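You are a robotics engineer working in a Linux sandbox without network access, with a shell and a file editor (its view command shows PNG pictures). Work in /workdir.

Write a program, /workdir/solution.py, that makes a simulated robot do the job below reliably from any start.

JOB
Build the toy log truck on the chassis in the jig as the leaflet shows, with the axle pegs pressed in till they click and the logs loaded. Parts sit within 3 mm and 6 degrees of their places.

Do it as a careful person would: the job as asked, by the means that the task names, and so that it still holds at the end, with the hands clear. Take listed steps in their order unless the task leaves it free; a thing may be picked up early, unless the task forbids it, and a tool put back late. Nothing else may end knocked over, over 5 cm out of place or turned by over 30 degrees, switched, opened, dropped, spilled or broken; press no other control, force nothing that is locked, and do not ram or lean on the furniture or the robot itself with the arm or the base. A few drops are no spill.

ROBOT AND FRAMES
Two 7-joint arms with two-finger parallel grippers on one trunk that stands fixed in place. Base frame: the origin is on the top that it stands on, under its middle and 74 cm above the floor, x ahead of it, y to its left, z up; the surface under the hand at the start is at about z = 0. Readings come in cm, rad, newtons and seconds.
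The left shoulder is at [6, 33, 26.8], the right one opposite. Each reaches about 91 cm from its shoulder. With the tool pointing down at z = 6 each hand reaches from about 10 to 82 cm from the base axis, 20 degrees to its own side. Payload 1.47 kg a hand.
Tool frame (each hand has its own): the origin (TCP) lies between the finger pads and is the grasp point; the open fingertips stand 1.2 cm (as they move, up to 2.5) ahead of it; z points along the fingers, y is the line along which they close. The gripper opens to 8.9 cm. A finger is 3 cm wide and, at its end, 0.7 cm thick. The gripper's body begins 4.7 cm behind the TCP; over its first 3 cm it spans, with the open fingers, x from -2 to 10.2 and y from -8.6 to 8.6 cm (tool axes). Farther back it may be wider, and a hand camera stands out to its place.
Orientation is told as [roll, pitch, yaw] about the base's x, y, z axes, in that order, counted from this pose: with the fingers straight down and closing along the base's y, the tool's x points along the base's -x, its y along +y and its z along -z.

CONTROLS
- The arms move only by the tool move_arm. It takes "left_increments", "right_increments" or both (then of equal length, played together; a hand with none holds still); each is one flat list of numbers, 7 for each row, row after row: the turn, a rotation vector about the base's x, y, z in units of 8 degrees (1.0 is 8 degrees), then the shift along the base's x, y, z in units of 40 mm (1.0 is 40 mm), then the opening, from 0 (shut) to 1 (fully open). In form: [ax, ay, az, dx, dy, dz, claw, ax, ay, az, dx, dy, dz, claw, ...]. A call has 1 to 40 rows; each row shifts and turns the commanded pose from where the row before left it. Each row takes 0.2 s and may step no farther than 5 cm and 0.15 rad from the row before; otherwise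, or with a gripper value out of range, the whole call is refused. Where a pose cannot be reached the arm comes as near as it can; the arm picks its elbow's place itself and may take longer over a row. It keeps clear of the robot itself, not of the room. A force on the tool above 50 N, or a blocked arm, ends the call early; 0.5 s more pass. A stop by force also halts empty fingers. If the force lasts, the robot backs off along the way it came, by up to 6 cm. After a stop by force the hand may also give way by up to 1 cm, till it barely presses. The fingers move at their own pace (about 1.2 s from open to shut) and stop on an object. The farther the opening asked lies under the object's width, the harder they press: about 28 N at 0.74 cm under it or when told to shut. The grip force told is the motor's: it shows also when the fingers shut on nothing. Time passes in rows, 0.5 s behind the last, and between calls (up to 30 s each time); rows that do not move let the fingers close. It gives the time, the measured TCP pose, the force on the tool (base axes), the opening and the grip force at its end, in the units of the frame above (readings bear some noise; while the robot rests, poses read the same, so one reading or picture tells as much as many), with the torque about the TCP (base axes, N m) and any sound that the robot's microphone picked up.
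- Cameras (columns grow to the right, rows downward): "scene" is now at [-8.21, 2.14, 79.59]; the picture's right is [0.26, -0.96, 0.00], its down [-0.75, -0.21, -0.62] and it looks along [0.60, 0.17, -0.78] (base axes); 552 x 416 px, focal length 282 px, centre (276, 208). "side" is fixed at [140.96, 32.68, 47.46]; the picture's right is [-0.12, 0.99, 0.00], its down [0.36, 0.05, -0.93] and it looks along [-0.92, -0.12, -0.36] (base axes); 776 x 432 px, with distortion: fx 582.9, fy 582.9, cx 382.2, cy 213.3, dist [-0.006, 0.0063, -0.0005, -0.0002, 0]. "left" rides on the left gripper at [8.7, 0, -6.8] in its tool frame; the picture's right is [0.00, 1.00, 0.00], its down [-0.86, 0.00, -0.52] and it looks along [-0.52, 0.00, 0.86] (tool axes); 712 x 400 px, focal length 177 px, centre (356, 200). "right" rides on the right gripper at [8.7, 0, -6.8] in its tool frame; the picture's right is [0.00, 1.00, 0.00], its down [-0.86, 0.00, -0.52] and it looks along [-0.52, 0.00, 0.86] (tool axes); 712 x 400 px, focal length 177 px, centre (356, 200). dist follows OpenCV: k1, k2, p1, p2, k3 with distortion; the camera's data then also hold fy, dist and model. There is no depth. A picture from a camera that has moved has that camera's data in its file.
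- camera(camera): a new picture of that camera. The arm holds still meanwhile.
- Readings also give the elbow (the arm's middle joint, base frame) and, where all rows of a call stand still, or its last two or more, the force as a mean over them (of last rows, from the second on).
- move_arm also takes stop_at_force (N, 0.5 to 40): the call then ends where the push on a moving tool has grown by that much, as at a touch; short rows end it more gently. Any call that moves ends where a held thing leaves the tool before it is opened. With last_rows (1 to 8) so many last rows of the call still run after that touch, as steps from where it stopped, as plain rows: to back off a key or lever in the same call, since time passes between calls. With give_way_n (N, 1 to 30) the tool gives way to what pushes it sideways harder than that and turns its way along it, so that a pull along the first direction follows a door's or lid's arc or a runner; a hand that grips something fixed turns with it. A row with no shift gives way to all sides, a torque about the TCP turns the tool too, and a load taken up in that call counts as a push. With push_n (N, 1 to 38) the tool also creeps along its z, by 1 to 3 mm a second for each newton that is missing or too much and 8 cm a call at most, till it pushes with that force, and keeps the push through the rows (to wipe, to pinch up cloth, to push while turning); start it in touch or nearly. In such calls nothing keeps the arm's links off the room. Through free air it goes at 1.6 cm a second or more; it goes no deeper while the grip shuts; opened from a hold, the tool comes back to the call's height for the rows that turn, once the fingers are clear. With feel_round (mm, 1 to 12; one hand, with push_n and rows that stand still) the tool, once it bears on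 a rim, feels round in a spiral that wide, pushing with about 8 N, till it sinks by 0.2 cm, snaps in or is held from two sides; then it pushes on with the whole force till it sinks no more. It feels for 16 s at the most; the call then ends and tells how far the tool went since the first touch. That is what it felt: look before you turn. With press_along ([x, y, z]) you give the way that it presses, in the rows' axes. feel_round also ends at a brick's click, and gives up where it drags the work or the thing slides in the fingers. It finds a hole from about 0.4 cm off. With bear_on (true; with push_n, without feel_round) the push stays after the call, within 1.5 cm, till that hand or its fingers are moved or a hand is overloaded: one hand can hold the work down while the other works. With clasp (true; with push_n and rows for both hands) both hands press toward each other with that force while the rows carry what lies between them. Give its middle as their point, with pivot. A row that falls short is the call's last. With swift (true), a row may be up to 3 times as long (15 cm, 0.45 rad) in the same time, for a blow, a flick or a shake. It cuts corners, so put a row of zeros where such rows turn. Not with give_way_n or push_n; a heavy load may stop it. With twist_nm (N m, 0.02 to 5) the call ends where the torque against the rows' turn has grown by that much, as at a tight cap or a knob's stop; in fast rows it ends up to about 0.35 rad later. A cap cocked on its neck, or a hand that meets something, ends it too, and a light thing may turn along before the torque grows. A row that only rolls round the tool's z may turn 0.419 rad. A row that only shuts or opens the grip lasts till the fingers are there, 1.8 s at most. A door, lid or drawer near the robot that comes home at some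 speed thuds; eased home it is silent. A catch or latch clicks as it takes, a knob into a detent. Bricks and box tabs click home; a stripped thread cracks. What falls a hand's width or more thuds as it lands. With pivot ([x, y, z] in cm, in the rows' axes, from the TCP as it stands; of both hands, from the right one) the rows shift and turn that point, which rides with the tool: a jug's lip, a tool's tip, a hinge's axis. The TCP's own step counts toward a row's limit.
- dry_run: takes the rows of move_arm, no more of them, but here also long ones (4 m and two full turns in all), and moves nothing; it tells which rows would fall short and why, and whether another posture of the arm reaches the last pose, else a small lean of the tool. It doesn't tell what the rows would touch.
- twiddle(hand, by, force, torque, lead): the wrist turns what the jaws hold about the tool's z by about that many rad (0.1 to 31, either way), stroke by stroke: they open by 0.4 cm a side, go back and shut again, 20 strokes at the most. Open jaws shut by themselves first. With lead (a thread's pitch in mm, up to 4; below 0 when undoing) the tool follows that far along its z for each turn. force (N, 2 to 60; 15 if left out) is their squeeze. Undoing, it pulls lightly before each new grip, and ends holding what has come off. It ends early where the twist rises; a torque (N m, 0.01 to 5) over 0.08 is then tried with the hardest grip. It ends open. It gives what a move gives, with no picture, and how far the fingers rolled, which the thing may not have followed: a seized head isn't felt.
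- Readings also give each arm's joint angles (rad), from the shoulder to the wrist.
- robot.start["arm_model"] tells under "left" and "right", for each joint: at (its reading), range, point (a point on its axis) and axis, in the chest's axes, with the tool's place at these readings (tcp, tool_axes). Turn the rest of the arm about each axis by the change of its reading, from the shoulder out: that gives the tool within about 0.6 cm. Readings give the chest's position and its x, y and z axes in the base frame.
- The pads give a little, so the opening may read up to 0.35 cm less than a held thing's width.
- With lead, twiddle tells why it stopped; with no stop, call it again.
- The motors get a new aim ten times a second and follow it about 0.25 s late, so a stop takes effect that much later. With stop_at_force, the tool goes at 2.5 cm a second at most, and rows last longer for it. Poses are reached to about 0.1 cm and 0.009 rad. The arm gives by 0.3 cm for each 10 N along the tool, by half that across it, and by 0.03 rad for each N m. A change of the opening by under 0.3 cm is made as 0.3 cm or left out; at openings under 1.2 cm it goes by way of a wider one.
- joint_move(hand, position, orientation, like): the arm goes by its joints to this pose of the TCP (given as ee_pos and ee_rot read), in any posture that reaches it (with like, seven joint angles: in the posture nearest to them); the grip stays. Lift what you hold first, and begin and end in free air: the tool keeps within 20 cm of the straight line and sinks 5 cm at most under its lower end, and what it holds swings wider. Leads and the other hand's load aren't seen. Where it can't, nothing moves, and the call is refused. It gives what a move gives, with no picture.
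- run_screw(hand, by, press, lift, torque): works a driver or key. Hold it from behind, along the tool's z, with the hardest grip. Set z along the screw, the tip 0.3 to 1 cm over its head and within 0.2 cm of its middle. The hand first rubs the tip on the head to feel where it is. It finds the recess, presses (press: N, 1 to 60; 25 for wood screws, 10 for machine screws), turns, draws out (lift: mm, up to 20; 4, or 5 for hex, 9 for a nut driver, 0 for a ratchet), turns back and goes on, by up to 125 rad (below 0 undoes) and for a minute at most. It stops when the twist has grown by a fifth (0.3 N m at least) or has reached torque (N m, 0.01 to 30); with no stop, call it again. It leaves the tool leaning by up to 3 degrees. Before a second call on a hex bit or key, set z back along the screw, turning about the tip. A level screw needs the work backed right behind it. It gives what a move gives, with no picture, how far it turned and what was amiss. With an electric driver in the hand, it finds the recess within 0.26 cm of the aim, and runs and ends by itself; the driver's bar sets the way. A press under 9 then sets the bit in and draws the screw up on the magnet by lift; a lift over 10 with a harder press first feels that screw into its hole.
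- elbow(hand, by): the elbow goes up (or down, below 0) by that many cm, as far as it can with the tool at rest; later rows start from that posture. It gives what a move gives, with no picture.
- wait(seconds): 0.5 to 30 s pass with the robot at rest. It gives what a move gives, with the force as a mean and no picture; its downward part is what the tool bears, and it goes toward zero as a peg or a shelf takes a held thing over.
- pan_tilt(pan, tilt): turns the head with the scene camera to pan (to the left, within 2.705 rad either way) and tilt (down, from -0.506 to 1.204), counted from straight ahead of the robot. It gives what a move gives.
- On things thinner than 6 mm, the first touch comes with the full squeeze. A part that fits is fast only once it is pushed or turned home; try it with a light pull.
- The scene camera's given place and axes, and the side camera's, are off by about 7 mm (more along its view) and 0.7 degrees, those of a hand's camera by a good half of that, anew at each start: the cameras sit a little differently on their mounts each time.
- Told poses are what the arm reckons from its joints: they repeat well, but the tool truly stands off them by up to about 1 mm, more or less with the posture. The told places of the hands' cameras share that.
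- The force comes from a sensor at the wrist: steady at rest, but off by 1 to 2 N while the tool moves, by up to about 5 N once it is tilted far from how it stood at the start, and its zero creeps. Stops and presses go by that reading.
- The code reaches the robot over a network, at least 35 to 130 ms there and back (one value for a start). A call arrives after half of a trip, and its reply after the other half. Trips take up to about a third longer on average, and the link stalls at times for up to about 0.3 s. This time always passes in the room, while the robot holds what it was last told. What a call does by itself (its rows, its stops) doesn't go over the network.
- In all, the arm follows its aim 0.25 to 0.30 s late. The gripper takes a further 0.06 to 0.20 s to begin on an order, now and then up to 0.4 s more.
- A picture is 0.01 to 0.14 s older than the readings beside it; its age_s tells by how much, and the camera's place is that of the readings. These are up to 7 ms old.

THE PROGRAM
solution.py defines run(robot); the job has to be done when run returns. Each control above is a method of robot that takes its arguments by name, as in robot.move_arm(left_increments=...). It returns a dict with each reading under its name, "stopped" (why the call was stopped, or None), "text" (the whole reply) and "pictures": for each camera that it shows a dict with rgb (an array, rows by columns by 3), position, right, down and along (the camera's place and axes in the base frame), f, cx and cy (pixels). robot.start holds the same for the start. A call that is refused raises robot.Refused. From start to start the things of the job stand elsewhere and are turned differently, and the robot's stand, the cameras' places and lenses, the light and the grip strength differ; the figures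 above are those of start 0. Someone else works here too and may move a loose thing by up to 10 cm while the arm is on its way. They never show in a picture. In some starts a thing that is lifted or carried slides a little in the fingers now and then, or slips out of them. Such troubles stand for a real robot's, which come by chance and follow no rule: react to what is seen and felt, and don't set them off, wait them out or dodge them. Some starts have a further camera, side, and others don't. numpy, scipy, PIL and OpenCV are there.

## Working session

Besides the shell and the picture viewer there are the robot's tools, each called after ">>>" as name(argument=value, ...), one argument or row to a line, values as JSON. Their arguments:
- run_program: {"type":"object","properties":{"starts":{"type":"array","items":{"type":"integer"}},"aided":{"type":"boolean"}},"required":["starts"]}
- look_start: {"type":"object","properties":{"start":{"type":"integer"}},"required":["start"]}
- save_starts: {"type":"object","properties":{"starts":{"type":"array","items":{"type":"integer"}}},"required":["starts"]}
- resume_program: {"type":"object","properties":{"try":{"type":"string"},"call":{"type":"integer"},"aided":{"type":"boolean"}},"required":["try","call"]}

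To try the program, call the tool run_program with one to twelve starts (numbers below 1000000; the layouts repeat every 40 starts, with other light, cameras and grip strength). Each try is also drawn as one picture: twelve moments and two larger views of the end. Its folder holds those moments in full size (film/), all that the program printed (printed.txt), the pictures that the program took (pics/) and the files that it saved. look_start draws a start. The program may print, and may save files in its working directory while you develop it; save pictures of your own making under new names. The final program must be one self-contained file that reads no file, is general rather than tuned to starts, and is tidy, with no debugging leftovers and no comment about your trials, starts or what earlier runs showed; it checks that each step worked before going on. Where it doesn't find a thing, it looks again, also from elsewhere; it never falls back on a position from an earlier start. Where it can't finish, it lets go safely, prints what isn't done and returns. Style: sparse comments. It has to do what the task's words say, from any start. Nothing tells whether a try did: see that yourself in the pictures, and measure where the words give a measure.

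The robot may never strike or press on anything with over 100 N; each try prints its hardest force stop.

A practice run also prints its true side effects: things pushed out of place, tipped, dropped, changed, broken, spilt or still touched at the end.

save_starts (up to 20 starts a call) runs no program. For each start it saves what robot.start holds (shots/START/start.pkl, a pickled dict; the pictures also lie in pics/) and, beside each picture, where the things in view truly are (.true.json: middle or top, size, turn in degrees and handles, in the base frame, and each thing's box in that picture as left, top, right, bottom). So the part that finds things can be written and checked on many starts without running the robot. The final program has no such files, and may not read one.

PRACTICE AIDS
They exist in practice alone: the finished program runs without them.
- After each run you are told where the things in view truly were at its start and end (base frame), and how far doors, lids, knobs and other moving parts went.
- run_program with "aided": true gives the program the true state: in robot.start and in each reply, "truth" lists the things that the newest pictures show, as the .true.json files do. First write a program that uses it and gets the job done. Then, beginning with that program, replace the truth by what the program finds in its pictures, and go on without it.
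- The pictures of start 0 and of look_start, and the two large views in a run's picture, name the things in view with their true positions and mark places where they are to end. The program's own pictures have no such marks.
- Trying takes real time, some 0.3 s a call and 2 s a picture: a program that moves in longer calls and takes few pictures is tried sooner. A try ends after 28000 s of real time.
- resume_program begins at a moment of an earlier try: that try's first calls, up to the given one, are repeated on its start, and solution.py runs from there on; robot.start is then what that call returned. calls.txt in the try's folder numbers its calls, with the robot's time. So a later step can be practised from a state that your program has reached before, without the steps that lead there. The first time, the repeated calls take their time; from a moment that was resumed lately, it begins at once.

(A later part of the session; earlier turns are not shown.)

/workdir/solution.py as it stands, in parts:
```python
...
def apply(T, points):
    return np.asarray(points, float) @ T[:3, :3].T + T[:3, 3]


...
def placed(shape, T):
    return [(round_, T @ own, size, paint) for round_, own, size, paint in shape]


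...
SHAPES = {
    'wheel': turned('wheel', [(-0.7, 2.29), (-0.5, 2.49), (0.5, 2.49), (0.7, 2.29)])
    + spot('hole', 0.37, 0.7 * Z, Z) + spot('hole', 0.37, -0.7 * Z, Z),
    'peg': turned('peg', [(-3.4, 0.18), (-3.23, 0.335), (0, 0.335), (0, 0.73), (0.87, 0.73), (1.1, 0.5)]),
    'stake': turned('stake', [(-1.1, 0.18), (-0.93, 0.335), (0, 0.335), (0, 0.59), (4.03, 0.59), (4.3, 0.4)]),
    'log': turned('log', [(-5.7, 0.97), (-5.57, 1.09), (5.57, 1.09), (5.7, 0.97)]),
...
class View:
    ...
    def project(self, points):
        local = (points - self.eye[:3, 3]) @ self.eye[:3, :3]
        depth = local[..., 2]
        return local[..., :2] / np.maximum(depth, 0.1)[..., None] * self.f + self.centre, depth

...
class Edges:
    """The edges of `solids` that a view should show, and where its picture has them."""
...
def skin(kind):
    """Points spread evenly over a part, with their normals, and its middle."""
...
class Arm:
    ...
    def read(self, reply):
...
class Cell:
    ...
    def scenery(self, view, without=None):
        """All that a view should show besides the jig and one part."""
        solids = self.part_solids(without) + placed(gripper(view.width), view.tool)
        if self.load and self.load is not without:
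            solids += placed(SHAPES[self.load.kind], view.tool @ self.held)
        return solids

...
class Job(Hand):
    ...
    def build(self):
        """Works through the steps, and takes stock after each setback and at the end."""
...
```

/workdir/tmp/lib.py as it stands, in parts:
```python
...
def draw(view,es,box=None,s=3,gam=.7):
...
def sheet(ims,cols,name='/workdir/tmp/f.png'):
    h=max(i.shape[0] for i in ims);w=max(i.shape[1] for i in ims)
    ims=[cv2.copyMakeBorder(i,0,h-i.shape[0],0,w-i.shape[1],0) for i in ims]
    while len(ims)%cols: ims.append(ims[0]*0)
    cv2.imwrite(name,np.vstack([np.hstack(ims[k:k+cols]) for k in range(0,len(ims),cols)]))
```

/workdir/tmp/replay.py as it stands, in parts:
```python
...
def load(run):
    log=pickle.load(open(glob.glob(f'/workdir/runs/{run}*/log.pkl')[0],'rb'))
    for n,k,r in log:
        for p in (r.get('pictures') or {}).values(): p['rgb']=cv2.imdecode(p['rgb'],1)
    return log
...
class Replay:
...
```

>>> run_program(
  starts=[40,43,44,46,47,51,61,68],
)

```text
start 40: the program ran to its end; ended at 1283 s after 805 calls; force stops 0; side effects: none; picture: runs/008_start40/film.png
truly, at the start (base frame, cm): log truck cab middle [81.1, 19.3, 3.6], turned 34.0 degrees; walnut truck wheel middle [66.8, 8.8, 3.9], turned 45.0 degrees; walnut truck wheel middle [41.3, 34.2, 3.9], turned 45.0 degrees; walnut truck wheel middle [61.1, 3.1, 3.9], turned 45.0 degrees; walnut truck wheel middle [35.7, 28.6, 3.9], turned 45.0 degrees; red stake middle [72.1, 3.5, 4.3], turned 135.0 degrees; red stake middle [68.2, -0.4, 4.3], turned 135.0 degrees; red stake middle [76.0, -0.4, 4.3], turned 135.0 degrees; red stake middle [72.1, -4.3, 4.3], turned 135.0 degrees; oak toy log middle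 [31.2, 34.6, 2.5], turned 135.0 degrees; oak toy log middle [27.3, 38.5, 2.5], turned 135.0 degrees; oak toy log middle [39.3, 47.0, 2.5], turned 135.0 degrees; headed axle peg middle [74.9, 17.0, 3.2], turned -136.0 degrees; headed axle peg middle [49.6, 42.3, 3.2], turned -135.0 degrees; headed axle peg middle [71.3, 13.5, 3.2], turned -136.0 degrees; headed axle peg middle [46.1, 38.8, 3.2], turned -135.0 degrees
truly, at the end (base frame, cm): log truck cab middle [81.1, 19.4, 3.6], turned 34.0 degrees; walnut truck wheel middle [61.9, 23.1, 3.9], turned -127.0 degrees; walnut truck wheel middle [55.5, 29.5, 3.9], turned -134.0 degrees; walnut truck wheel middle [53.0, 13.9, 3.9], turned 45.0 degrees; walnut truck wheel middle [46.5, 20.4, 3.9], turned 46.0 degrees; red stake middle [72.1, 3.5, 4.3], turned 135.0 degrees; red stake middle [68.2, -0.4, 4.3], turned 135.0 degrees; red stake middle [76.0, -0.4, 4.3], turned 135.0 degrees; red stake middle [72.1, -4.3, 4.3], turned 135.0 degrees; oak toy log middle [31.2, 34.6, 2.5], turned 135.0 degrees; oak toy log middle [27.3, 38.5, 2.5], turned 135.0 degrees; oak toy log middle [39.3, 47.0, 2.5], turned 135.0 degrees; headed axle peg middle [61.7, 23.4, 3.9], turned -136.0 degrees; headed axle peg middle [55.7, 29.2, 3.9], turned -134.0 degrees; headed axle peg middle [52.7, 14.3, 3.9], turned -135.0 degrees; headed axle peg middle [46.8, 20.0, 3.9], turned -135.0 degrees
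Setback: no cab is to be found
Setback: no cab is to be found
Setback: no cab is to be found
Setback: no cab is to be found
Setback: no cab is to be found
Setback: no cab is to be found
Not in place: 4 x stake, 3 x log, 1 x cab

start 43: the program ran to its end; ended at 305 s after 168 calls; force stops 0; side effects: none; picture: runs/008_start43/film.png
truly, at the start (base frame, cm): log truck cab middle [84.2, 15.4, 4.3], turned -51.0 degrees; walnut truck wheel middle [66.8, 15.9, 3.9], turned 45.0 degrees; walnut truck wheel middle [41.3, 41.3, 3.9], turned 45.0 degrees; walnut truck wheel middle [61.1, 10.2, 3.9], turned 45.0 degrees; walnut truck wheel middle [35.7, 35.7, 3.9], turned 45.0 degrees; red stake middle [72.1, 10.6, 4.3], turned 135.0 degrees; red stake middle [68.2, 6.7, 4.3], turned 135.0 degrees; red stake middle [76.0, 6.7, 4.3], turned 135.0 degrees; red stake middle [72.1, 2.8, 4.3], turned 135.0 degrees; oak toy log middle [31.2, 41.7, 2.5], turned 135.0 degrees; oak toy log middle [27.3, 45.6, 2.5], turned 135.0 degrees; oak toy log middle [39.3, 54.0, 2.5], turned 135.0 degrees; headed axle peg middle [74.9, 24.1, 3.2], turned -136.0 degrees; headed axle peg middle [49.6, 49.4, 3.2], turned -135.0 degrees; headed axle peg middle [71.3, 20.6, 3.2], turned -136.0 degrees; headed axle peg middle [46.1, 45.9, 3.2], turned -135.0 degrees
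truly, at the end (base frame, cm): log truck cab middle [84.2, 15.4, 4.3], turned -51.0 degrees; walnut truck wheel middle [66.8, 15.9, 3.9], turned 45.0 degrees; walnut truck wheel middle [41.3, 41.3, 3.9], turned 45.0 degrees; walnut truck wheel middle [62.1, 20.5, 2.1], turned 128.0 degrees; walnut truck wheel middle [35.7, 35.7, 3.9], turned 45.0 degrees; red stake middle [72.1, 10.6, 4.3], turned 135.0 degrees; red stake middle [68.2, 6.7, 4.3], turned 135.0 degrees; red stake middle [76.0, 6.7, 4.3], turned 135.0 degrees; red stake middle [72.1, 2.8, 4.3], turned 135.0 degrees; oak toy log middle [31.2, 41.7, 2.5], turned 135.0 degrees; oak toy log middle [27.3, 45.6, 2.5], turned 135.0 degrees; oak toy log middle [39.3, 54.0, 2.5], turned 135.0 degrees; headed axle peg middle [74.8, 24.1, 3.2], turned -135.0 degrees; headed axle peg middle [49.6, 49.4, 3.2], turned -135.0 degrees; headed axle peg middle [71.3, 20.6, 3.2], turned -135.0 degrees; headed axle peg middle [46.1, 45.9, 3.2], turned -135.0 degrees
Setback: the wheel slipped out of the fingers
Setback: there is no way to put the wheel in
Setback: there is no way to put the wheel in
Setback: there is no way to put the wheel in
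Setback: there is no way to put the wheel in
Setback: there is no way to put the wheel in
Not in place: 4 x wheel, 4 x peg, 4 x stake, 3 x log, 1 x cab

start 44: the program ran to its end; ended at 552 s after 398 calls; force stops 0; side effects: none; picture: runs/008_start44/film.png
truly, at the start (base frame, cm): log truck cab middle [59.1, -4.8, 4.3], turned -139.0 degrees; walnut truck wheel middle [66.8, 8.8, 3.9], turned 45.0 degrees; walnut truck wheel middle [41.3, 34.2, 3.9], turned 45.0 degrees; walnut truck wheel middle [61.1, 3.1, 3.9], turned 45.0 degrees; walnut truck wheel middle [35.7, 28.6, 3.9], turned 45.0 degrees; red stake middle [72.1, 3.5, 4.3], turned 135.0 degrees; red stake middle [68.2, -0.4, 4.3], turned 135.0 degrees; red stake middle [76.0, -0.4, 4.3], turned 135.0 degrees; red stake middle [72.1, -4.3, 4.3], turned 135.0 degrees; oak toy log middle [31.2, 34.6, 2.5], turned 135.0 degrees; oak toy log middle [27.3, 38.5, 2.5], turned 135.0 degrees; oak toy log middle [39.3, 47.0, 2.5], turned 135.0 degrees; headed axle peg middle [74.9, 17.0, 3.2], turned -136.0 degrees; headed axle peg middle [49.6, 42.3, 3.2], turned -135.0 degrees; headed axle peg middle [71.3, 13.5, 3.2], turned -136.0 degrees; headed axle peg middle [46.1, 38.8, 3.2], turned -135.0 degrees
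truly, at the end (base frame, cm): log truck cab middle [58.4, 25.9, 8.1], turned 135.0 degrees; walnut truck wheel middle [62.0, 23.0, 3.9], turned -135.0 degrees; walnut truck wheel middle [55.5, 29.5, 3.9], turned -135.0 degrees; walnut truck wheel middle [52.9, 14.0, 3.9], turned 45.0 degrees; walnut truck wheel middle [46.5, 20.4, 3.9], turned 45.0 degrees; red stake middle [51.1, 23.0, 6.8], turned 150.0 degrees; red stake middle [45.4, 17.4, 6.8], turned -76.0 degrees; red stake middle [55.5, 18.7, 6.8], turned 149.0 degrees; red stake middle [49.9, 13.0, 6.8], turned 135.0 degrees; oak toy log middle [51.5, 17.1, 6.3], turned 135.0 degrees; oak toy log middle [49.5, 19.0, 6.3], turned 135.0 degrees; oak toy log middle [50.5, 18.0, 8.0], turned 135.0 degrees; headed axle peg middle [61.6, 23.3, 3.9], turned -135.0 degrees; headed axle peg middle [55.8, 29.1, 3.9], turned -135.0 degrees; headed axle peg middle [52.6, 14.3, 3.9], turned -135.0 degrees; headed axle peg middle [46.7, 20.1, 3.9], turned -135.0 degrees
Setback: the stake does not sit in its place
The truck is built.

start 46: the program ran to its end; ended at 526 s after 371 calls; force stops 0; side effects: none; picture: runs/008_start46/film.png
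truly, at the start (base frame, cm): log truck cab middle [76.2, 7.2, 4.3], turned 54.0 degrees; walnut truck wheel middle [66.8, 8.8, 3.9], turned 45.0 degrees; walnut truck wheel middle [41.3, 34.2, 3.9], turned 45.0 degrees; walnut truck wheel middle [61.1, 3.1, 3.9], turned 45.0 degrees; walnut truck wheel middle [35.7, 28.6, 3.9], turned 45.0 degrees; red stake middle [72.1, 3.5, 4.3], turned 135.0 degrees; red stake middle [68.2, -0.4, 4.3], turned 135.0 degrees; red stake middle [76.0, -0.4, 4.3], turned 135.0 degrees; red stake middle [72.1, -4.3, 4.3], turned 135.0 degrees; oak toy log middle [31.2, 34.6, 2.5], turned 135.0 degrees; oak toy log middle [27.3, 38.5, 2.5], turned 135.0 degrees; oak toy log middle [39.3, 47.0, 2.5], turned 135.0 degrees; headed axle peg middle [74.9, 17.0, 3.2], turned -136.0 degrees; headed axle peg middle [49.6, 42.3, 3.2], turned -135.0 degrees; headed axle peg middle [71.3, 13.5, 3.2], turned -136.0 degrees; headed axle peg middle [46.1, 38.8, 3.2], turned -135.0 degrees
truly, at the end (base frame, cm): log truck cab middle [58.4, 25.8, 8.1], turned 135.0 degrees; walnut truck wheel middle [62.0, 23.0, 3.9], turned -134.0 degrees; walnut truck wheel middle [55.6, 29.5, 3.9], turned -136.0 degrees; walnut truck wheel middle [52.9, 13.9, 3.9], turned 45.0 degrees; walnut truck wheel middle [46.5, 20.4, 3.9], turned 45.0 degrees; red stake middle [54.6, 23.2, 5.8], turned 43.0 degrees; red stake middle [68.2, -0.4, 4.3], turned 135.0 degrees; red stake middle [76.0, -0.4, 4.3], turned 135.0 degrees; red stake middle [72.1, -4.3, 4.3], turned 135.0 degrees; oak toy log middle [31.2, 34.6, 2.5], turned 135.0 degrees; oak toy log middle [27.3, 38.5, 2.5], turned 135.0 degrees; oak toy log middle [39.3, 47.0, 2.5], turned 135.0 degrees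; headed axle peg middle [61.7, 23.3, 3.9], turned -135.0 degrees; headed axle peg middle [55.9, 29.1, 3.9], turned -135.0 degrees; headed axle peg middle [52.6, 14.3, 3.9], turned -135.0 degrees; headed axle peg middle [46.8, 20.1, 3.9], turned -135.0 degrees
Setback: the stake does not sit in its place
Setback: there is no way to take the stake
Setback: there is no way to take the stake
Setback: there is no way to take the stake
Setback: there is no way to take the stake
Setback: there is no way to take the stake
Not in place: 4 x stake, 3 x log

start 47: the program ran to its end; ended at 1222 s after 797 calls; force stops 0; side effects: none; picture: runs/008_start47/film.png
truly, at the start (base frame, cm): log truck cab middle [65.7, 41.9, 2.9], turned 51.0 degrees; walnut truck wheel middle [66.8, 15.9, 3.9], turned 45.0 degrees; walnut truck wheel middle [41.3, 41.3, 3.9], turned 45.0 degrees; walnut truck wheel middle [61.1, 10.2, 3.9], turned 45.0 degrees; walnut truck wheel middle [35.7, 35.7, 3.9], turned 45.0 degrees; red stake middle [72.1, 10.6, 4.3], turned 135.0 degrees; red stake middle [68.2, 6.7, 4.3], turned 135.0 degrees; red stake middle [76.0, 6.7, 4.3], turned 135.0 degrees; red stake middle [72.1, 2.8, 4.3], turned 135.0 degrees; oak toy log middle [31.2, 41.7, 2.5], turned 135.0 degrees; oak toy log middle [27.3, 45.6, 2.5], turned 135.0 degrees; oak toy log middle [39.3, 54.0, 2.5], turned 135.0 degrees; headed axle peg middle [74.9, 24.1, 3.2], turned -136.0 degrees; headed axle peg middle [49.6, 49.4, 3.2], turned -135.0 degrees; headed axle peg middle [71.3, 20.6, 3.2], turned -136.0 degrees; headed axle peg middle [46.1, 45.9, 3.2], turned -135.0 degrees
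truly, at the end (base frame, cm): log truck cab middle [65.7, 41.9, 2.9], turned 51.0 degrees; walnut truck wheel middle [61.9, 30.1, 3.9], turned -125.0 degrees; walnut truck wheel middle [55.5, 36.5, 3.9], turned -136.0 degrees; walnut truck wheel middle [53.0, 21.0, 3.9], turned 46.0 degrees; walnut truck wheel middle [46.5, 27.5, 3.9], turned 46.0 degrees; red stake middle [72.1, 10.6, 4.3], turned 135.0 degrees; red stake middle [68.2, 6.7, 4.3], turned 135.0 degrees; red stake middle [76.0, 6.7, 4.3], turned 135.0 degrees; red stake middle [72.1, 2.8, 4.3], turned 135.0 degrees; oak toy log middle [31.2, 41.7, 2.5], turned 135.0 degrees; oak toy log middle [27.3, 45.6, 2.5], turned 135.0 degrees; oak toy log middle [39.3, 54.0, 2.5], turned 135.0 degrees; headed axle peg middle [61.6, 30.4, 3.9], turned -137.0 degrees; headed axle peg middle [55.8, 36.2, 3.9], turned -134.0 degrees; headed axle peg middle [52.7, 21.3, 3.9], turned -136.0 degrees; headed axle peg middle [46.8, 27.1, 3.9], turned -134.0 degrees
Setback: no cab is to be found
Setback: no cab is to be found
Setback: the hand met something
Setback: no cab is to be found
Setback: no cab is to be found
Setback: no cab is to be found
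Not in place: 4 x stake, 3 x log, 1 x cab

start 51: the program ran to its end; ended at 670 s after 467 calls; force stops 0; side effects: none; picture: runs/008_start51/film.png
truly, at the start (base frame, cm): log truck cab middle [56.6, 11.7, 4.3], turned 145.0 degrees; walnut truck wheel middle [66.8, 8.8, 3.9], turned 45.0 degrees; walnut truck wheel middle [41.3, 34.2, 3.9], turned 45.0 degrees; walnut truck wheel middle [61.1, 3.1, 3.9], turned 45.0 degrees; walnut truck wheel middle [35.7, 28.6, 3.9], turned 45.0 degrees; red stake middle [72.1, 3.5, 4.3], turned 135.0 degrees; red stake middle [68.2, -0.4, 4.3], turned 135.0 degrees; red stake middle [76.0, -0.4, 4.3], turned 135.0 degrees; red stake middle [72.1, -4.3, 4.3], turned 135.0 degrees; oak toy log middle [31.2, 34.6, 2.5], turned 135.0 degrees; oak toy log middle [27.3, 38.5, 2.5], turned 135.0 degrees; oak toy log middle [39.3, 47.0, 2.5], turned 135.0 degrees; headed axle peg middle [74.9, 17.0, 3.2], turned -136.0 degrees; headed axle peg middle [49.6, 42.3, 3.2], turned -135.0 degrees; headed axle peg middle [71.3, 13.5, 3.2], turned -136.0 degrees; headed axle peg middle [46.1, 38.8, 3.2], turned -135.0 degrees
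truly, at the end (base frame, cm): log truck cab middle [58.4, 25.9, 8.1], turned 135.0 degrees; walnut truck wheel middle [62.0, 23.0, 3.9], turned -135.0 degrees; walnut truck wheel middle [55.5, 29.5, 3.9], turned -135.0 degrees; walnut truck wheel middle [53.0, 13.9, 3.9], turned 45.0 degrees; walnut truck wheel middle [46.5, 20.4, 3.9], turned 45.0 degrees; red stake middle [51.1, 23.1, 6.8], turned 150.0 degrees; red stake middle [45.5, 17.4, 6.8], turned 151.0 degrees; red stake middle [55.6, 18.7, 6.8], turned 151.0 degrees; red stake middle [50.0, 13.0, 6.8], turned 118.0 degrees; oak toy log middle [51.5, 17.1, 6.3], turned 135.0 degrees; oak toy log middle [49.5, 19.0, 6.3], turned 135.0 degrees; oak toy log middle [50.5, 18.1, 8.0], turned 135.0 degrees; headed axle peg middle [61.7, 23.3, 3.9], turned -134.0 degrees; headed axle peg middle [55.8, 29.1, 3.9], turned -135.0 degrees; headed axle peg middle [52.7, 14.3, 3.9], turned -134.0 degrees; headed axle peg middle [46.8, 20.1, 3.9], turned -135.0 degrees
Setback: the stake does not sit in its place
The truck is built.

start 61: the program ran to its end; ended at 814 s after 545 calls; force stops 0; side effects: none; picture: runs/008_start61/film.png
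truly, at the start (base frame, cm): log truck cab middle [90.2, 12.3, 3.9], turned 21.0 degrees; walnut truck wheel middle [66.8, 15.9, 3.9], turned 45.0 degrees; walnut truck wheel middle [41.3, 41.3, 3.9], turned 45.0 degrees; walnut truck wheel middle [61.1, 10.2, 3.9], turned 45.0 degrees; walnut truck wheel middle [35.7, 35.7, 3.9], turned 45.0 degrees; red stake middle [72.1, 10.6, 4.3], turned 135.0 degrees; red stake middle [68.2, 6.7, 4.3], turned 135.0 degrees; red stake middle [76.0, 6.7, 4.3], turned 135.0 degrees; red stake middle [72.1, 2.8, 4.3], turned 135.0 degrees; oak toy log middle [31.2, 41.7, 2.5], turned 135.0 degrees; oak toy log middle [27.3, 45.6, 2.5], turned 135.0 degrees; oak toy log middle [39.3, 54.0, 2.5], turned 135.0 degrees; headed axle peg middle [74.9, 24.1, 3.2], turned -136.0 degrees; headed axle peg middle [49.6, 49.4, 3.2], turned -135.0 degrees; headed axle peg middle [71.3, 20.6, 3.2], turned -136.0 degrees; headed axle peg middle [46.1, 45.9, 3.2], turned -135.0 degrees
truly, at the end (base frame, cm): log truck cab middle [58.4, 32.9, 8.1], turned 136.0 degrees; walnut truck wheel middle [62.0, 30.0, 3.9], turned -135.0 degrees; walnut truck wheel middle [55.5, 36.5, 3.9], turned -135.0 degrees; walnut truck wheel middle [52.9, 21.0, 3.9], turned 45.0 degrees; walnut truck wheel middle [46.5, 27.5, 3.9], turned 45.0 degrees; red stake middle [51.3, 30.0, 6.8], turned 149.0 degrees; red stake middle [45.6, 24.4, 6.8], turned 151.0 degrees; red stake middle [62.3, 20.3, 2.0], turned 135.0 degrees; red stake middle [72.1, 2.8, 4.3], turned 135.0 degrees; oak toy log middle [31.2, 41.7, 2.5], turned 135.0 degrees; oak toy log middle [27.3, 45.6, 2.5], turned 135.0 degrees; oak toy log middle [39.3, 54.0, 2.5], turned 135.0 degrees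; headed axle peg middle [61.7, 30.4, 3.9], turned -135.0 degrees; headed axle peg middle [55.9, 36.2, 3.9], turned -135.0 degrees; headed axle peg middle [52.7, 21.3, 3.9], turned -135.0 degrees; headed axle peg middle [46.8, 27.1, 3.9], turned -135.0 degrees
Setback: the cab did not stay where it was put
Setback: the stake does not sit in its place
Setback: the stake has slid too far in the fingers
Setback: the hand met something
Setback: the stake does not sit in its place
Setback: there is no way to put the stake in
Setback: there is no way to put the stake in
Not in place: 2 x stake, 3 x log

start 68: the program ran to its end; ended at 725 s after 483 calls; force stops 1, the hardest at 50 N; side effects: none; picture: runs/008_start68/film.png
truly, at the start (base frame, cm): log truck cab middle [85.0, 8.7, 4.3], turned -155.0 degrees; walnut truck wheel middle [66.8, 8.8, 3.9], turned 45.0 degrees; walnut truck wheel middle [41.3, 34.2, 3.9], turned 45.0 degrees; walnut truck wheel middle [61.1, 3.1, 3.9], turned 45.0 degrees; walnut truck wheel middle [35.7, 28.6, 3.9], turned 45.0 degrees; red stake middle [72.1, 3.5, 4.3], turned 135.0 degrees; red stake middle [68.2, -0.4, 4.3], turned 135.0 degrees; red stake middle [76.0, -0.4, 4.3], turned 135.0 degrees; red stake middle [72.1, -4.3, 4.3], turned 135.0 degrees; oak toy log middle [31.2, 34.6, 2.5], turned 135.0 degrees; oak toy log middle [27.3, 38.5, 2.5], turned 135.0 degrees; oak toy log middle [39.3, 47.0, 2.5], turned 135.0 degrees; headed axle peg middle [74.9, 17.0, 3.2], turned -136.0 degrees; headed axle peg middle [49.6, 42.3, 3.2], turned -135.0 degrees; headed axle peg middle [71.3, 13.5, 3.2], turned -136.0 degrees; headed axle peg middle [46.1, 38.8, 3.2], turned -135.0 degrees
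truly, at the end (base frame, cm): log truck cab middle [58.5, 25.9, 8.1], turned 135.0 degrees; walnut truck wheel middle [62.0, 23.0, 3.9], turned -135.0 degrees; walnut truck wheel middle [55.6, 29.4, 3.9], turned -135.0 degrees; walnut truck wheel middle [52.9, 13.9, 3.9], turned 45.0 degrees; walnut truck wheel middle [46.5, 20.4, 3.9], turned 45.0 degrees; red stake middle [51.3, 23.0, 6.8], turned -165.0 degrees; red stake middle [45.6, 17.3, 6.8], turned 150.0 degrees; red stake middle [55.6, 18.7, 6.8], turned 151.0 degrees; red stake middle [62.3, 13.2, 2.0], turned 135.0 degrees; oak toy log middle [31.2, 34.6, 2.5], turned 135.0 degrees; oak toy log middle [27.3, 38.5, 2.5], turned 135.0 degrees; oak toy log middle [39.3, 47.0, 2.5], turned 135.0 degrees; headed axle peg middle [61.8, 23.2, 3.9], turned -135.0 degrees; headed axle peg middle [55.9, 29.2, 3.9], turned -135.0 degrees; headed axle peg middle [52.7, 14.3, 3.9], turned -135.0 degrees; headed axle peg middle [46.8, 20.1, 3.9], turned -135.0 degrees
Setback: the stake does not sit in its place
Setback: there is no way to put the stake in
Setback: the hand met something
Setback: there is no way to put the stake in
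Setback: there is no way to put the stake in
Setback: there is no way to put the stake in
Not in place: 1 x stake, 3 x log
```

```bash
cd /workdir
for s in 44 46; do echo == $s; awk '/TAKE stake/{f=1} /TAKE log/{f=0} f' runs/008_start$s/notes.txt | grep -v stock | cut -c1-135 | head -44; done
```

```text
== 44
[251 325s] TAKE stake [  0.  -25.5   2.7] px 0.00 depth 1.15 head -75 lean 15 roll 0 st 0.90 tw 7 cost 0.5 w 1.18 room 1.6
[253 328s] pick stake [-0.01  0.04  0.01] [0.3 0.2 0. ] 0.80 jig [-0.   -0.01  0.02] 0.74
[257 335s] held stake [ 0.01 -0.01 -0.01] [-0.4 -0.2 -0. ] 0.66 jig [-0.   -0.   -0.04] 0.97
[259 338s] creep stake [-0.03 -0.04  0.28] [ 0.1  0.2 -0.3] 0.10 F [0.3 0.6 0.5] w 1.16
[260 339s] creep stake [-0.02 -0.04  0.28] [-0.   0.1 -0.4] 5.60 F [-1.9  1.9  6. ] w 1.16
[261 339s] creep stake [-0.01 -0.03  0.28] [-0.   0.1 -0.4] 7.60 F [-2.6  2.5  8. ] w 1.16
[261 339s] insert stake [-0.02 -0.04 -0.02] [-0.   0.1 -0.4] -0.02 F [-2.6  2.5  8. ] w 1.16
[265 343s] done stake [ 0.01  0.01 -0.  ] [ 0.2  0.4 -0. ] 0.81 jig [ 0.    0.01 -0.07] 0.97
[265 343s] TAKE stake [ -5.5 -25.5   2.7] px 0.00 depth 1.15 head -75 lean 15 roll 0 st 0.87 tw 2 cost 0.5 w 1.18 room 1.6
[267 346s] pick stake [-0.01  0.04  0.02] [0.5 0.3 0. ] 0.78 jig [-0.    0.01  0.02] 0.79
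[272 356s] held stake [ 0.   -0.01 -0.01] [-0.1 -0.  -0. ] 0.54 jig [ 0.05  0.03 -0.03] 0.92
[272 356s] SLID stake [-0.15  0.26 -0.73] [-4.7 -2.8 -0. ] 0.70 jig [ 0.05  0.03 -0.03] 0.92
[274 358s] held stake [0.   0.01 0.01] [-0.8 -0.2 -0. ] 0.58 jig [ 0.05  0.01 -0.03] 0.92
[274 358s] SLID stake [-0.13  0.25 -0.48] [-2.  -0.8 -0. ] 0.71 jig [ 0.05  0.01 -0.03] 0.92
[276 361s] creep stake [ 0.   -0.1   0.26] [ 0.2  0.1 -0.2] 0.30 F [0.4 0.4 0.3] w 1.16
[277 362s] creep stake [ 0.02 -0.09  0.25] [-0.   0.1 -0.2] 3.30 F [-0.4  0.1  3.3] w 1.16
[278 363s] creep stake [ 0.02 -0.09  0.24] [-0.  -0.1 -0.2] 6.80 F [-0.1  1.1  6.8] w 1.16
[279 364s] creep stake [ 0.04 -0.09  0.24] [-0.2 -0.  -0.2] 8.90 F [-1.   0.7  8.9] w 1.16
[279 364s] insert stake [ 0.04 -0.11 -0.06] [-0.2 -0.  -0.2] -0.06 F [-1.   0.7  8.9] w 1.16
[283 366s] done stake [-0.13  0.09  0.06] [1.1 1.3 0. ] 0.27 jig [ 0.03  0.   -0.01] 0.90
[283 366s] SETBACK the stake does not sit in its place 0.00
[303 406s] found stake [-5.1   2.79  5.85] [ 46.6  67.8 -60.5] 0.81 jig [ 0.07  0.06 -0.04] 0.93
[303 406s] TAKE stake [-5.1   2.79  5.85] px 1.20 depth 0.45 head -71 lean -33 roll 0 st 0.84 tw 7 cost 8.8 w 1.18 room 1.6
[305 413s] pick stake [-0.01 -0.01 -0.01] [0.9 0.4 0.2] 0.63 jig [ 0.02 -0.05  0.02] 0.96
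[310 422s] held stake [0.01 0.01 0.01] [-1.  -0.2 -0. ] 0.86 jig [ 0.02  0.02 -0.06] 0.91
[314 426s] creep stake [-0.01  0.07  0.19] [ 0.2 -0.1 -0.3] 1.40 F [1.1 0.1 1.6] w 1.16
[315 427s] creep stake [ 0.03 -0.11  0.16] [-0.1 -0.2 -0.3] 7.99 F [1.  2.4 8.2] w 1.16
[315 427s] insert stake [ 0.04 -0.12 -0.14] [-0.1 -0.2 -0.3] -0.14 F [1.  2.4 8.2] w 1.16
[319 430s] done stake [-0.01  0.01  0.01] [-0.3 -0.3  0. ] 0.86 jig [-0.01  0.02 -0.03] 0.92
[319 430s] TAKE stake [  0.  -31.    2.7] px 0.00 depth 1.15 head -75 lean 30 roll 0 st 0.89 tw 6 cost 2.0 w 1.18 room 1.6
[321 434s] pick stake [0.02 0.05 0.  ] [0.4 0.2 0. ] 0.79 jig [0.   0.03 0.01] 0.65
[326 442s] held stake [-0.   -0.01 -0.  ] [ 0. -0. -0.] 0.59 jig [-0.04  0.02 -0.06] 0.98
[326 442s] SLID stake [-0.11  0.19 -1.19] [-3.8 -2.1  0. ] 0.80 jig [-0.04  0.02 -0.06] 0.98
[328 444s] held stake [-0.02 -0.01 -0.  ] [ 0.2 -0.1  0. ] 0.85 jig [-0.04  0.04 -0.03] 0.99
[331 448s] creep stake [ 0.09 -0.02  0.22] [-0.  -0.2 -0.1] 1.90 F [1.4 0.7 1.8] w 1.16
[332 448s] creep stake [ 0.08 -0.02  0.21] [-0.1 -0.3 -0.1] 5.10 F [1.6 1.3 5. ] w 1.16
[333 449s] creep stake [ 0.06 -0.05  0.21] [-0.1 -0.4  0.1] 9.79 F [1.6 3.3 9.7] w 1.16
[333 449s] insert stake [ 0.1  -0.06 -0.09] [-0.1 -0.4  0.1] -0.09 F [1.6 3.3 9.7] w 1.16
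[337 453s] done stake [-0.03  0.02 -0.  ] [0.6 0.2 0. ] 0.76 jig [-0.04  0.02 -0.07] 0.99
[337 453s] TAKE stake [ -5.5 -31.    2.7] px 0.60 depth 1.15 head -75 lean 15 roll 0 st 0.94 tw 1 cost 2.0 w 1.18 room 1.6
[339 456s] pick stake [ 0.    0.05 -0.02] [0.4 0.2 0. ] 0.81 jig [ 0.01  0.03 -0.02] 0.77
[343 463s] held stake [ 0.   -0.01 -0.01] [-0.5 -0.3  0. ] 0.65 jig [-0.04  0.04 -0.06] 0.94
[345 467s] creep stake [-0.02 -0.01  0.27] [ 0.2  0.1 -0.2] 0.70 F [0.7 0.3 0.7] w 1.16
[346 467s] creep stake [-0.01 -0.05  0.26] [ 0.1  0.1 -0.1] 4.80 F [0.1 2.2 4.8] w 1.16
== 46
[281 360s] TAKE stake [  0.  -25.5   2.7] px 0.00 depth 1.15 head -75 lean 15 roll 0 st 0.90 tw 7 cost 0.5 w 1.18 room 1.6
[283 365s] pick stake [-0.02  0.05  0.01] [0.4 0.2 0. ] 0.77 jig [-0.    0.01 -0.04] 0.75
[288 373s] held stake [-0.03  0.01  0.01] [-0.6 -0.5  0. ] 0.44 jig [ 0.02 -0.02 -0.03] 0.96
[288 373s] SLID stake [-0.16  0.27 -0.67] [-3.7 -2.2  0. ] 0.67 jig [ 0.02 -0.02 -0.03] 0.96
[290 376s] held stake [-0.01  0.01  0.  ] [ 0.6  0.3 -0. ] 0.68 jig [ 0.01  0.01 -0.02] 0.95
[294 381s] creep stake [-0.01  0.06  0.75] [ 0.2  0.2 -0.1] 0.60 F [0.1 0.6 0.1] w 1.15
[295 382s] creep stake [0.02 0.06 0.7 ] [ 0.4  0.2 -0.1] 5.60 F [-0.5  3.3  5.1] w 1.15
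[296 383s] creep stake [ 0.1  -0.04  0.66] [ 0.4  0.2 -0.1] 5.90 F [-0.6  3.   5.4] w 1.15
[297 383s] creep stake [ 0.1  -0.    0.58] [ 0.2 -0.1 -0. ] 7.00 F [0.6 2.7 6.5] w 1.15
[297 383s] insert stake [0.11 0.01 0.28] [ 0.2 -0.1 -0. ] 0.28 F [0.6 2.7 6.5] w 1.15
[299 385s] held stake [-0.05 -0.01  0.01] [ 0.1 -0.1 -0. ] 0.37 jig [ 0.03 -0.   -0.02] 0.92
[299 385s] SLID stake [-0.18  0.31 -0.38] [ 1.4  0.6 -0. ] 0.66 jig [ 0.03 -0.   -0.02] 0.92
[301 388s] held stake [-0.02  0.01  0.01] [-1.4 -0.7  0. ] 0.61 jig [ 0.02 -0.   -0.02] 0.93
[301 388s] SLID stake [-0.07  0.23 -0.57] [-3.1 -0.9  0. ] 0.74 jig [ 0.02 -0.   -0.02] 0.93
[303 391s] creep stake [0.01 0.01 0.14] [-0.2 -0.1  0. ] 0.30 F [-0.1  0.  -0. ] w 1.15
[304 392s] creep stake [-0.01  0.04 -0.09] [-0.2 -0.1  0. ] 0.00 F [-0.3  0.  -0.3] w 1.15
[304 392s] insert stake [ 0.    0.01 -0.39] [-0.2 -0.1  0. ] -0.39 F [-0.3  0.  -0.3] w 1.15
[308 395s] done stake [-0.11  0.14  0.08] [-1.1 -1.7  0. ] 0.42 jig [ 0.02  0.01 -0.03] 0.91
[308 395s] SETBACK the stake does not sit in its place 0.00
[330 437s] found stake [1.53 2.48 5.8 ] [ 75.9  59.9 -61.4] 0.80 jig [ 0.01 -0.    0.01] 0.95
[330 437s] SETBACK there is no way to take the stake 0.00
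[340 461s] SETBACK there is no way to take the stake 0.00
[350 482s] SETBACK there is no way to take the stake 0.00
[360 503s] SETBACK there is no way to take the stake 0.00
[370 524s] SETBACK there is no way to take the stake 0.00
[371 526s] END [9, 10, 11, 12, 13, 14, 15] [54.13, 21.44, 0.18] [-0.09  0.09 45.06]
[371 526s] real 1337.1681866645813
```

```bash
cd /workdir && cat > tmp/held.py <<'EOF'
"""collect in-hand views from logs by replaying the run's own solution: python3 tmp/held.py RUN... -> /tmp/held_RUN.pkl"""
import sys,glob,pickle,importlib.util,os,io,contextlib,copy
exec(open('/workdir/tmp/replay.py').read())
for run in sys.argv[1:]:
    spec=importlib.util.spec_from_file_location('sol',f'/workdir/runs/{run}/solution.py');S=importlib.util.module_from_spec(spec);spec.loader.exec_module(S)
    log=load(run);r=Replay(log);out=[]
    class J(S.Job):
        def note(s,tag,part,T,ref,value,view):
            if view is not None and part is not None and tag in('held','SLID','pick','done','found'):
                d=dict(vars(view));d['rgb']=r.i
                out.append(dict(tag=tag,call=r.i,kind=part.kind,T=T,ref=ref,value=value,view=d,held=s.held,others=S.JIG+s.scenery(view,part),parts=[(p.kind,p.pose,p is part) for p in s.parts]))
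    try:
        with contextlib.redirect_stdout(io.StringIO()): J(r).build()
    except End as e: print('end',e)
    print(run,r.i,len(log),len(out));pickle.dump(out,open(f'/tmp/held_{run}.pkl','wb'))
EOF
export OMP_NUM_THREADS=1 OPENBLAS_NUM_THREADS=1; time (python3 tmp/held.py 008_start44 008_start51 & python3 tmp/held.py 008_start46 008_start68; wait)
cat > tmp/cases.py <<'EOF'
exec(open('/workdir/tmp/replay.py').read())
def cases(run):
    log=load(run);out=pickle.load(open(f'/tmp/held_{run}.pkl','rb'))
    for c in out:
        v=View.__new__(View);v.__dict__.update(c['view']);v.rgb=log[c['view']['rgb']][2]['pictures']['left']['rgb'].astype('f4');c['view']=v;c['run']=run
    return out
def show(c,T,s=4,r=55):
    v=c['view'];e=Edges(v,placed(SHAPES[c['kind']],T),c['others'],1.5,1.5,True);p=v.project(apply(T,skin(c['kind'])[2]))[0].astype(int)
    x0,y0=max(p[0]-r,0),max(p[1]-r,0)
    return draw(v,[e],(x0,y0,x0+2*r,y0+2*r),s)
EOF
python3 - <<'EOF'
exec(open('/workdir/tmp/cases.py').read())
ims=[]
for run,calls in(('008_start44',(257,272,326)),('008_start46',(288,))):
    for c in cases(run):
        if c['call'] in calls and c['tag'] in('held','SLID'): ims.append(show(c,c['T']));print(c['call'],c['tag'])
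sheet(ims,4)
EOF
```

```text
008_start46 370 372 45
008_start68 482 484 59
008_start44 397 399 60
008_start51 466 468 69
257 held
272 held
272 SLID
326 held
326 SLID
288 held
288 SLID
real	1m34.353s
user	2m54.509s
sys	0m1.522s
```

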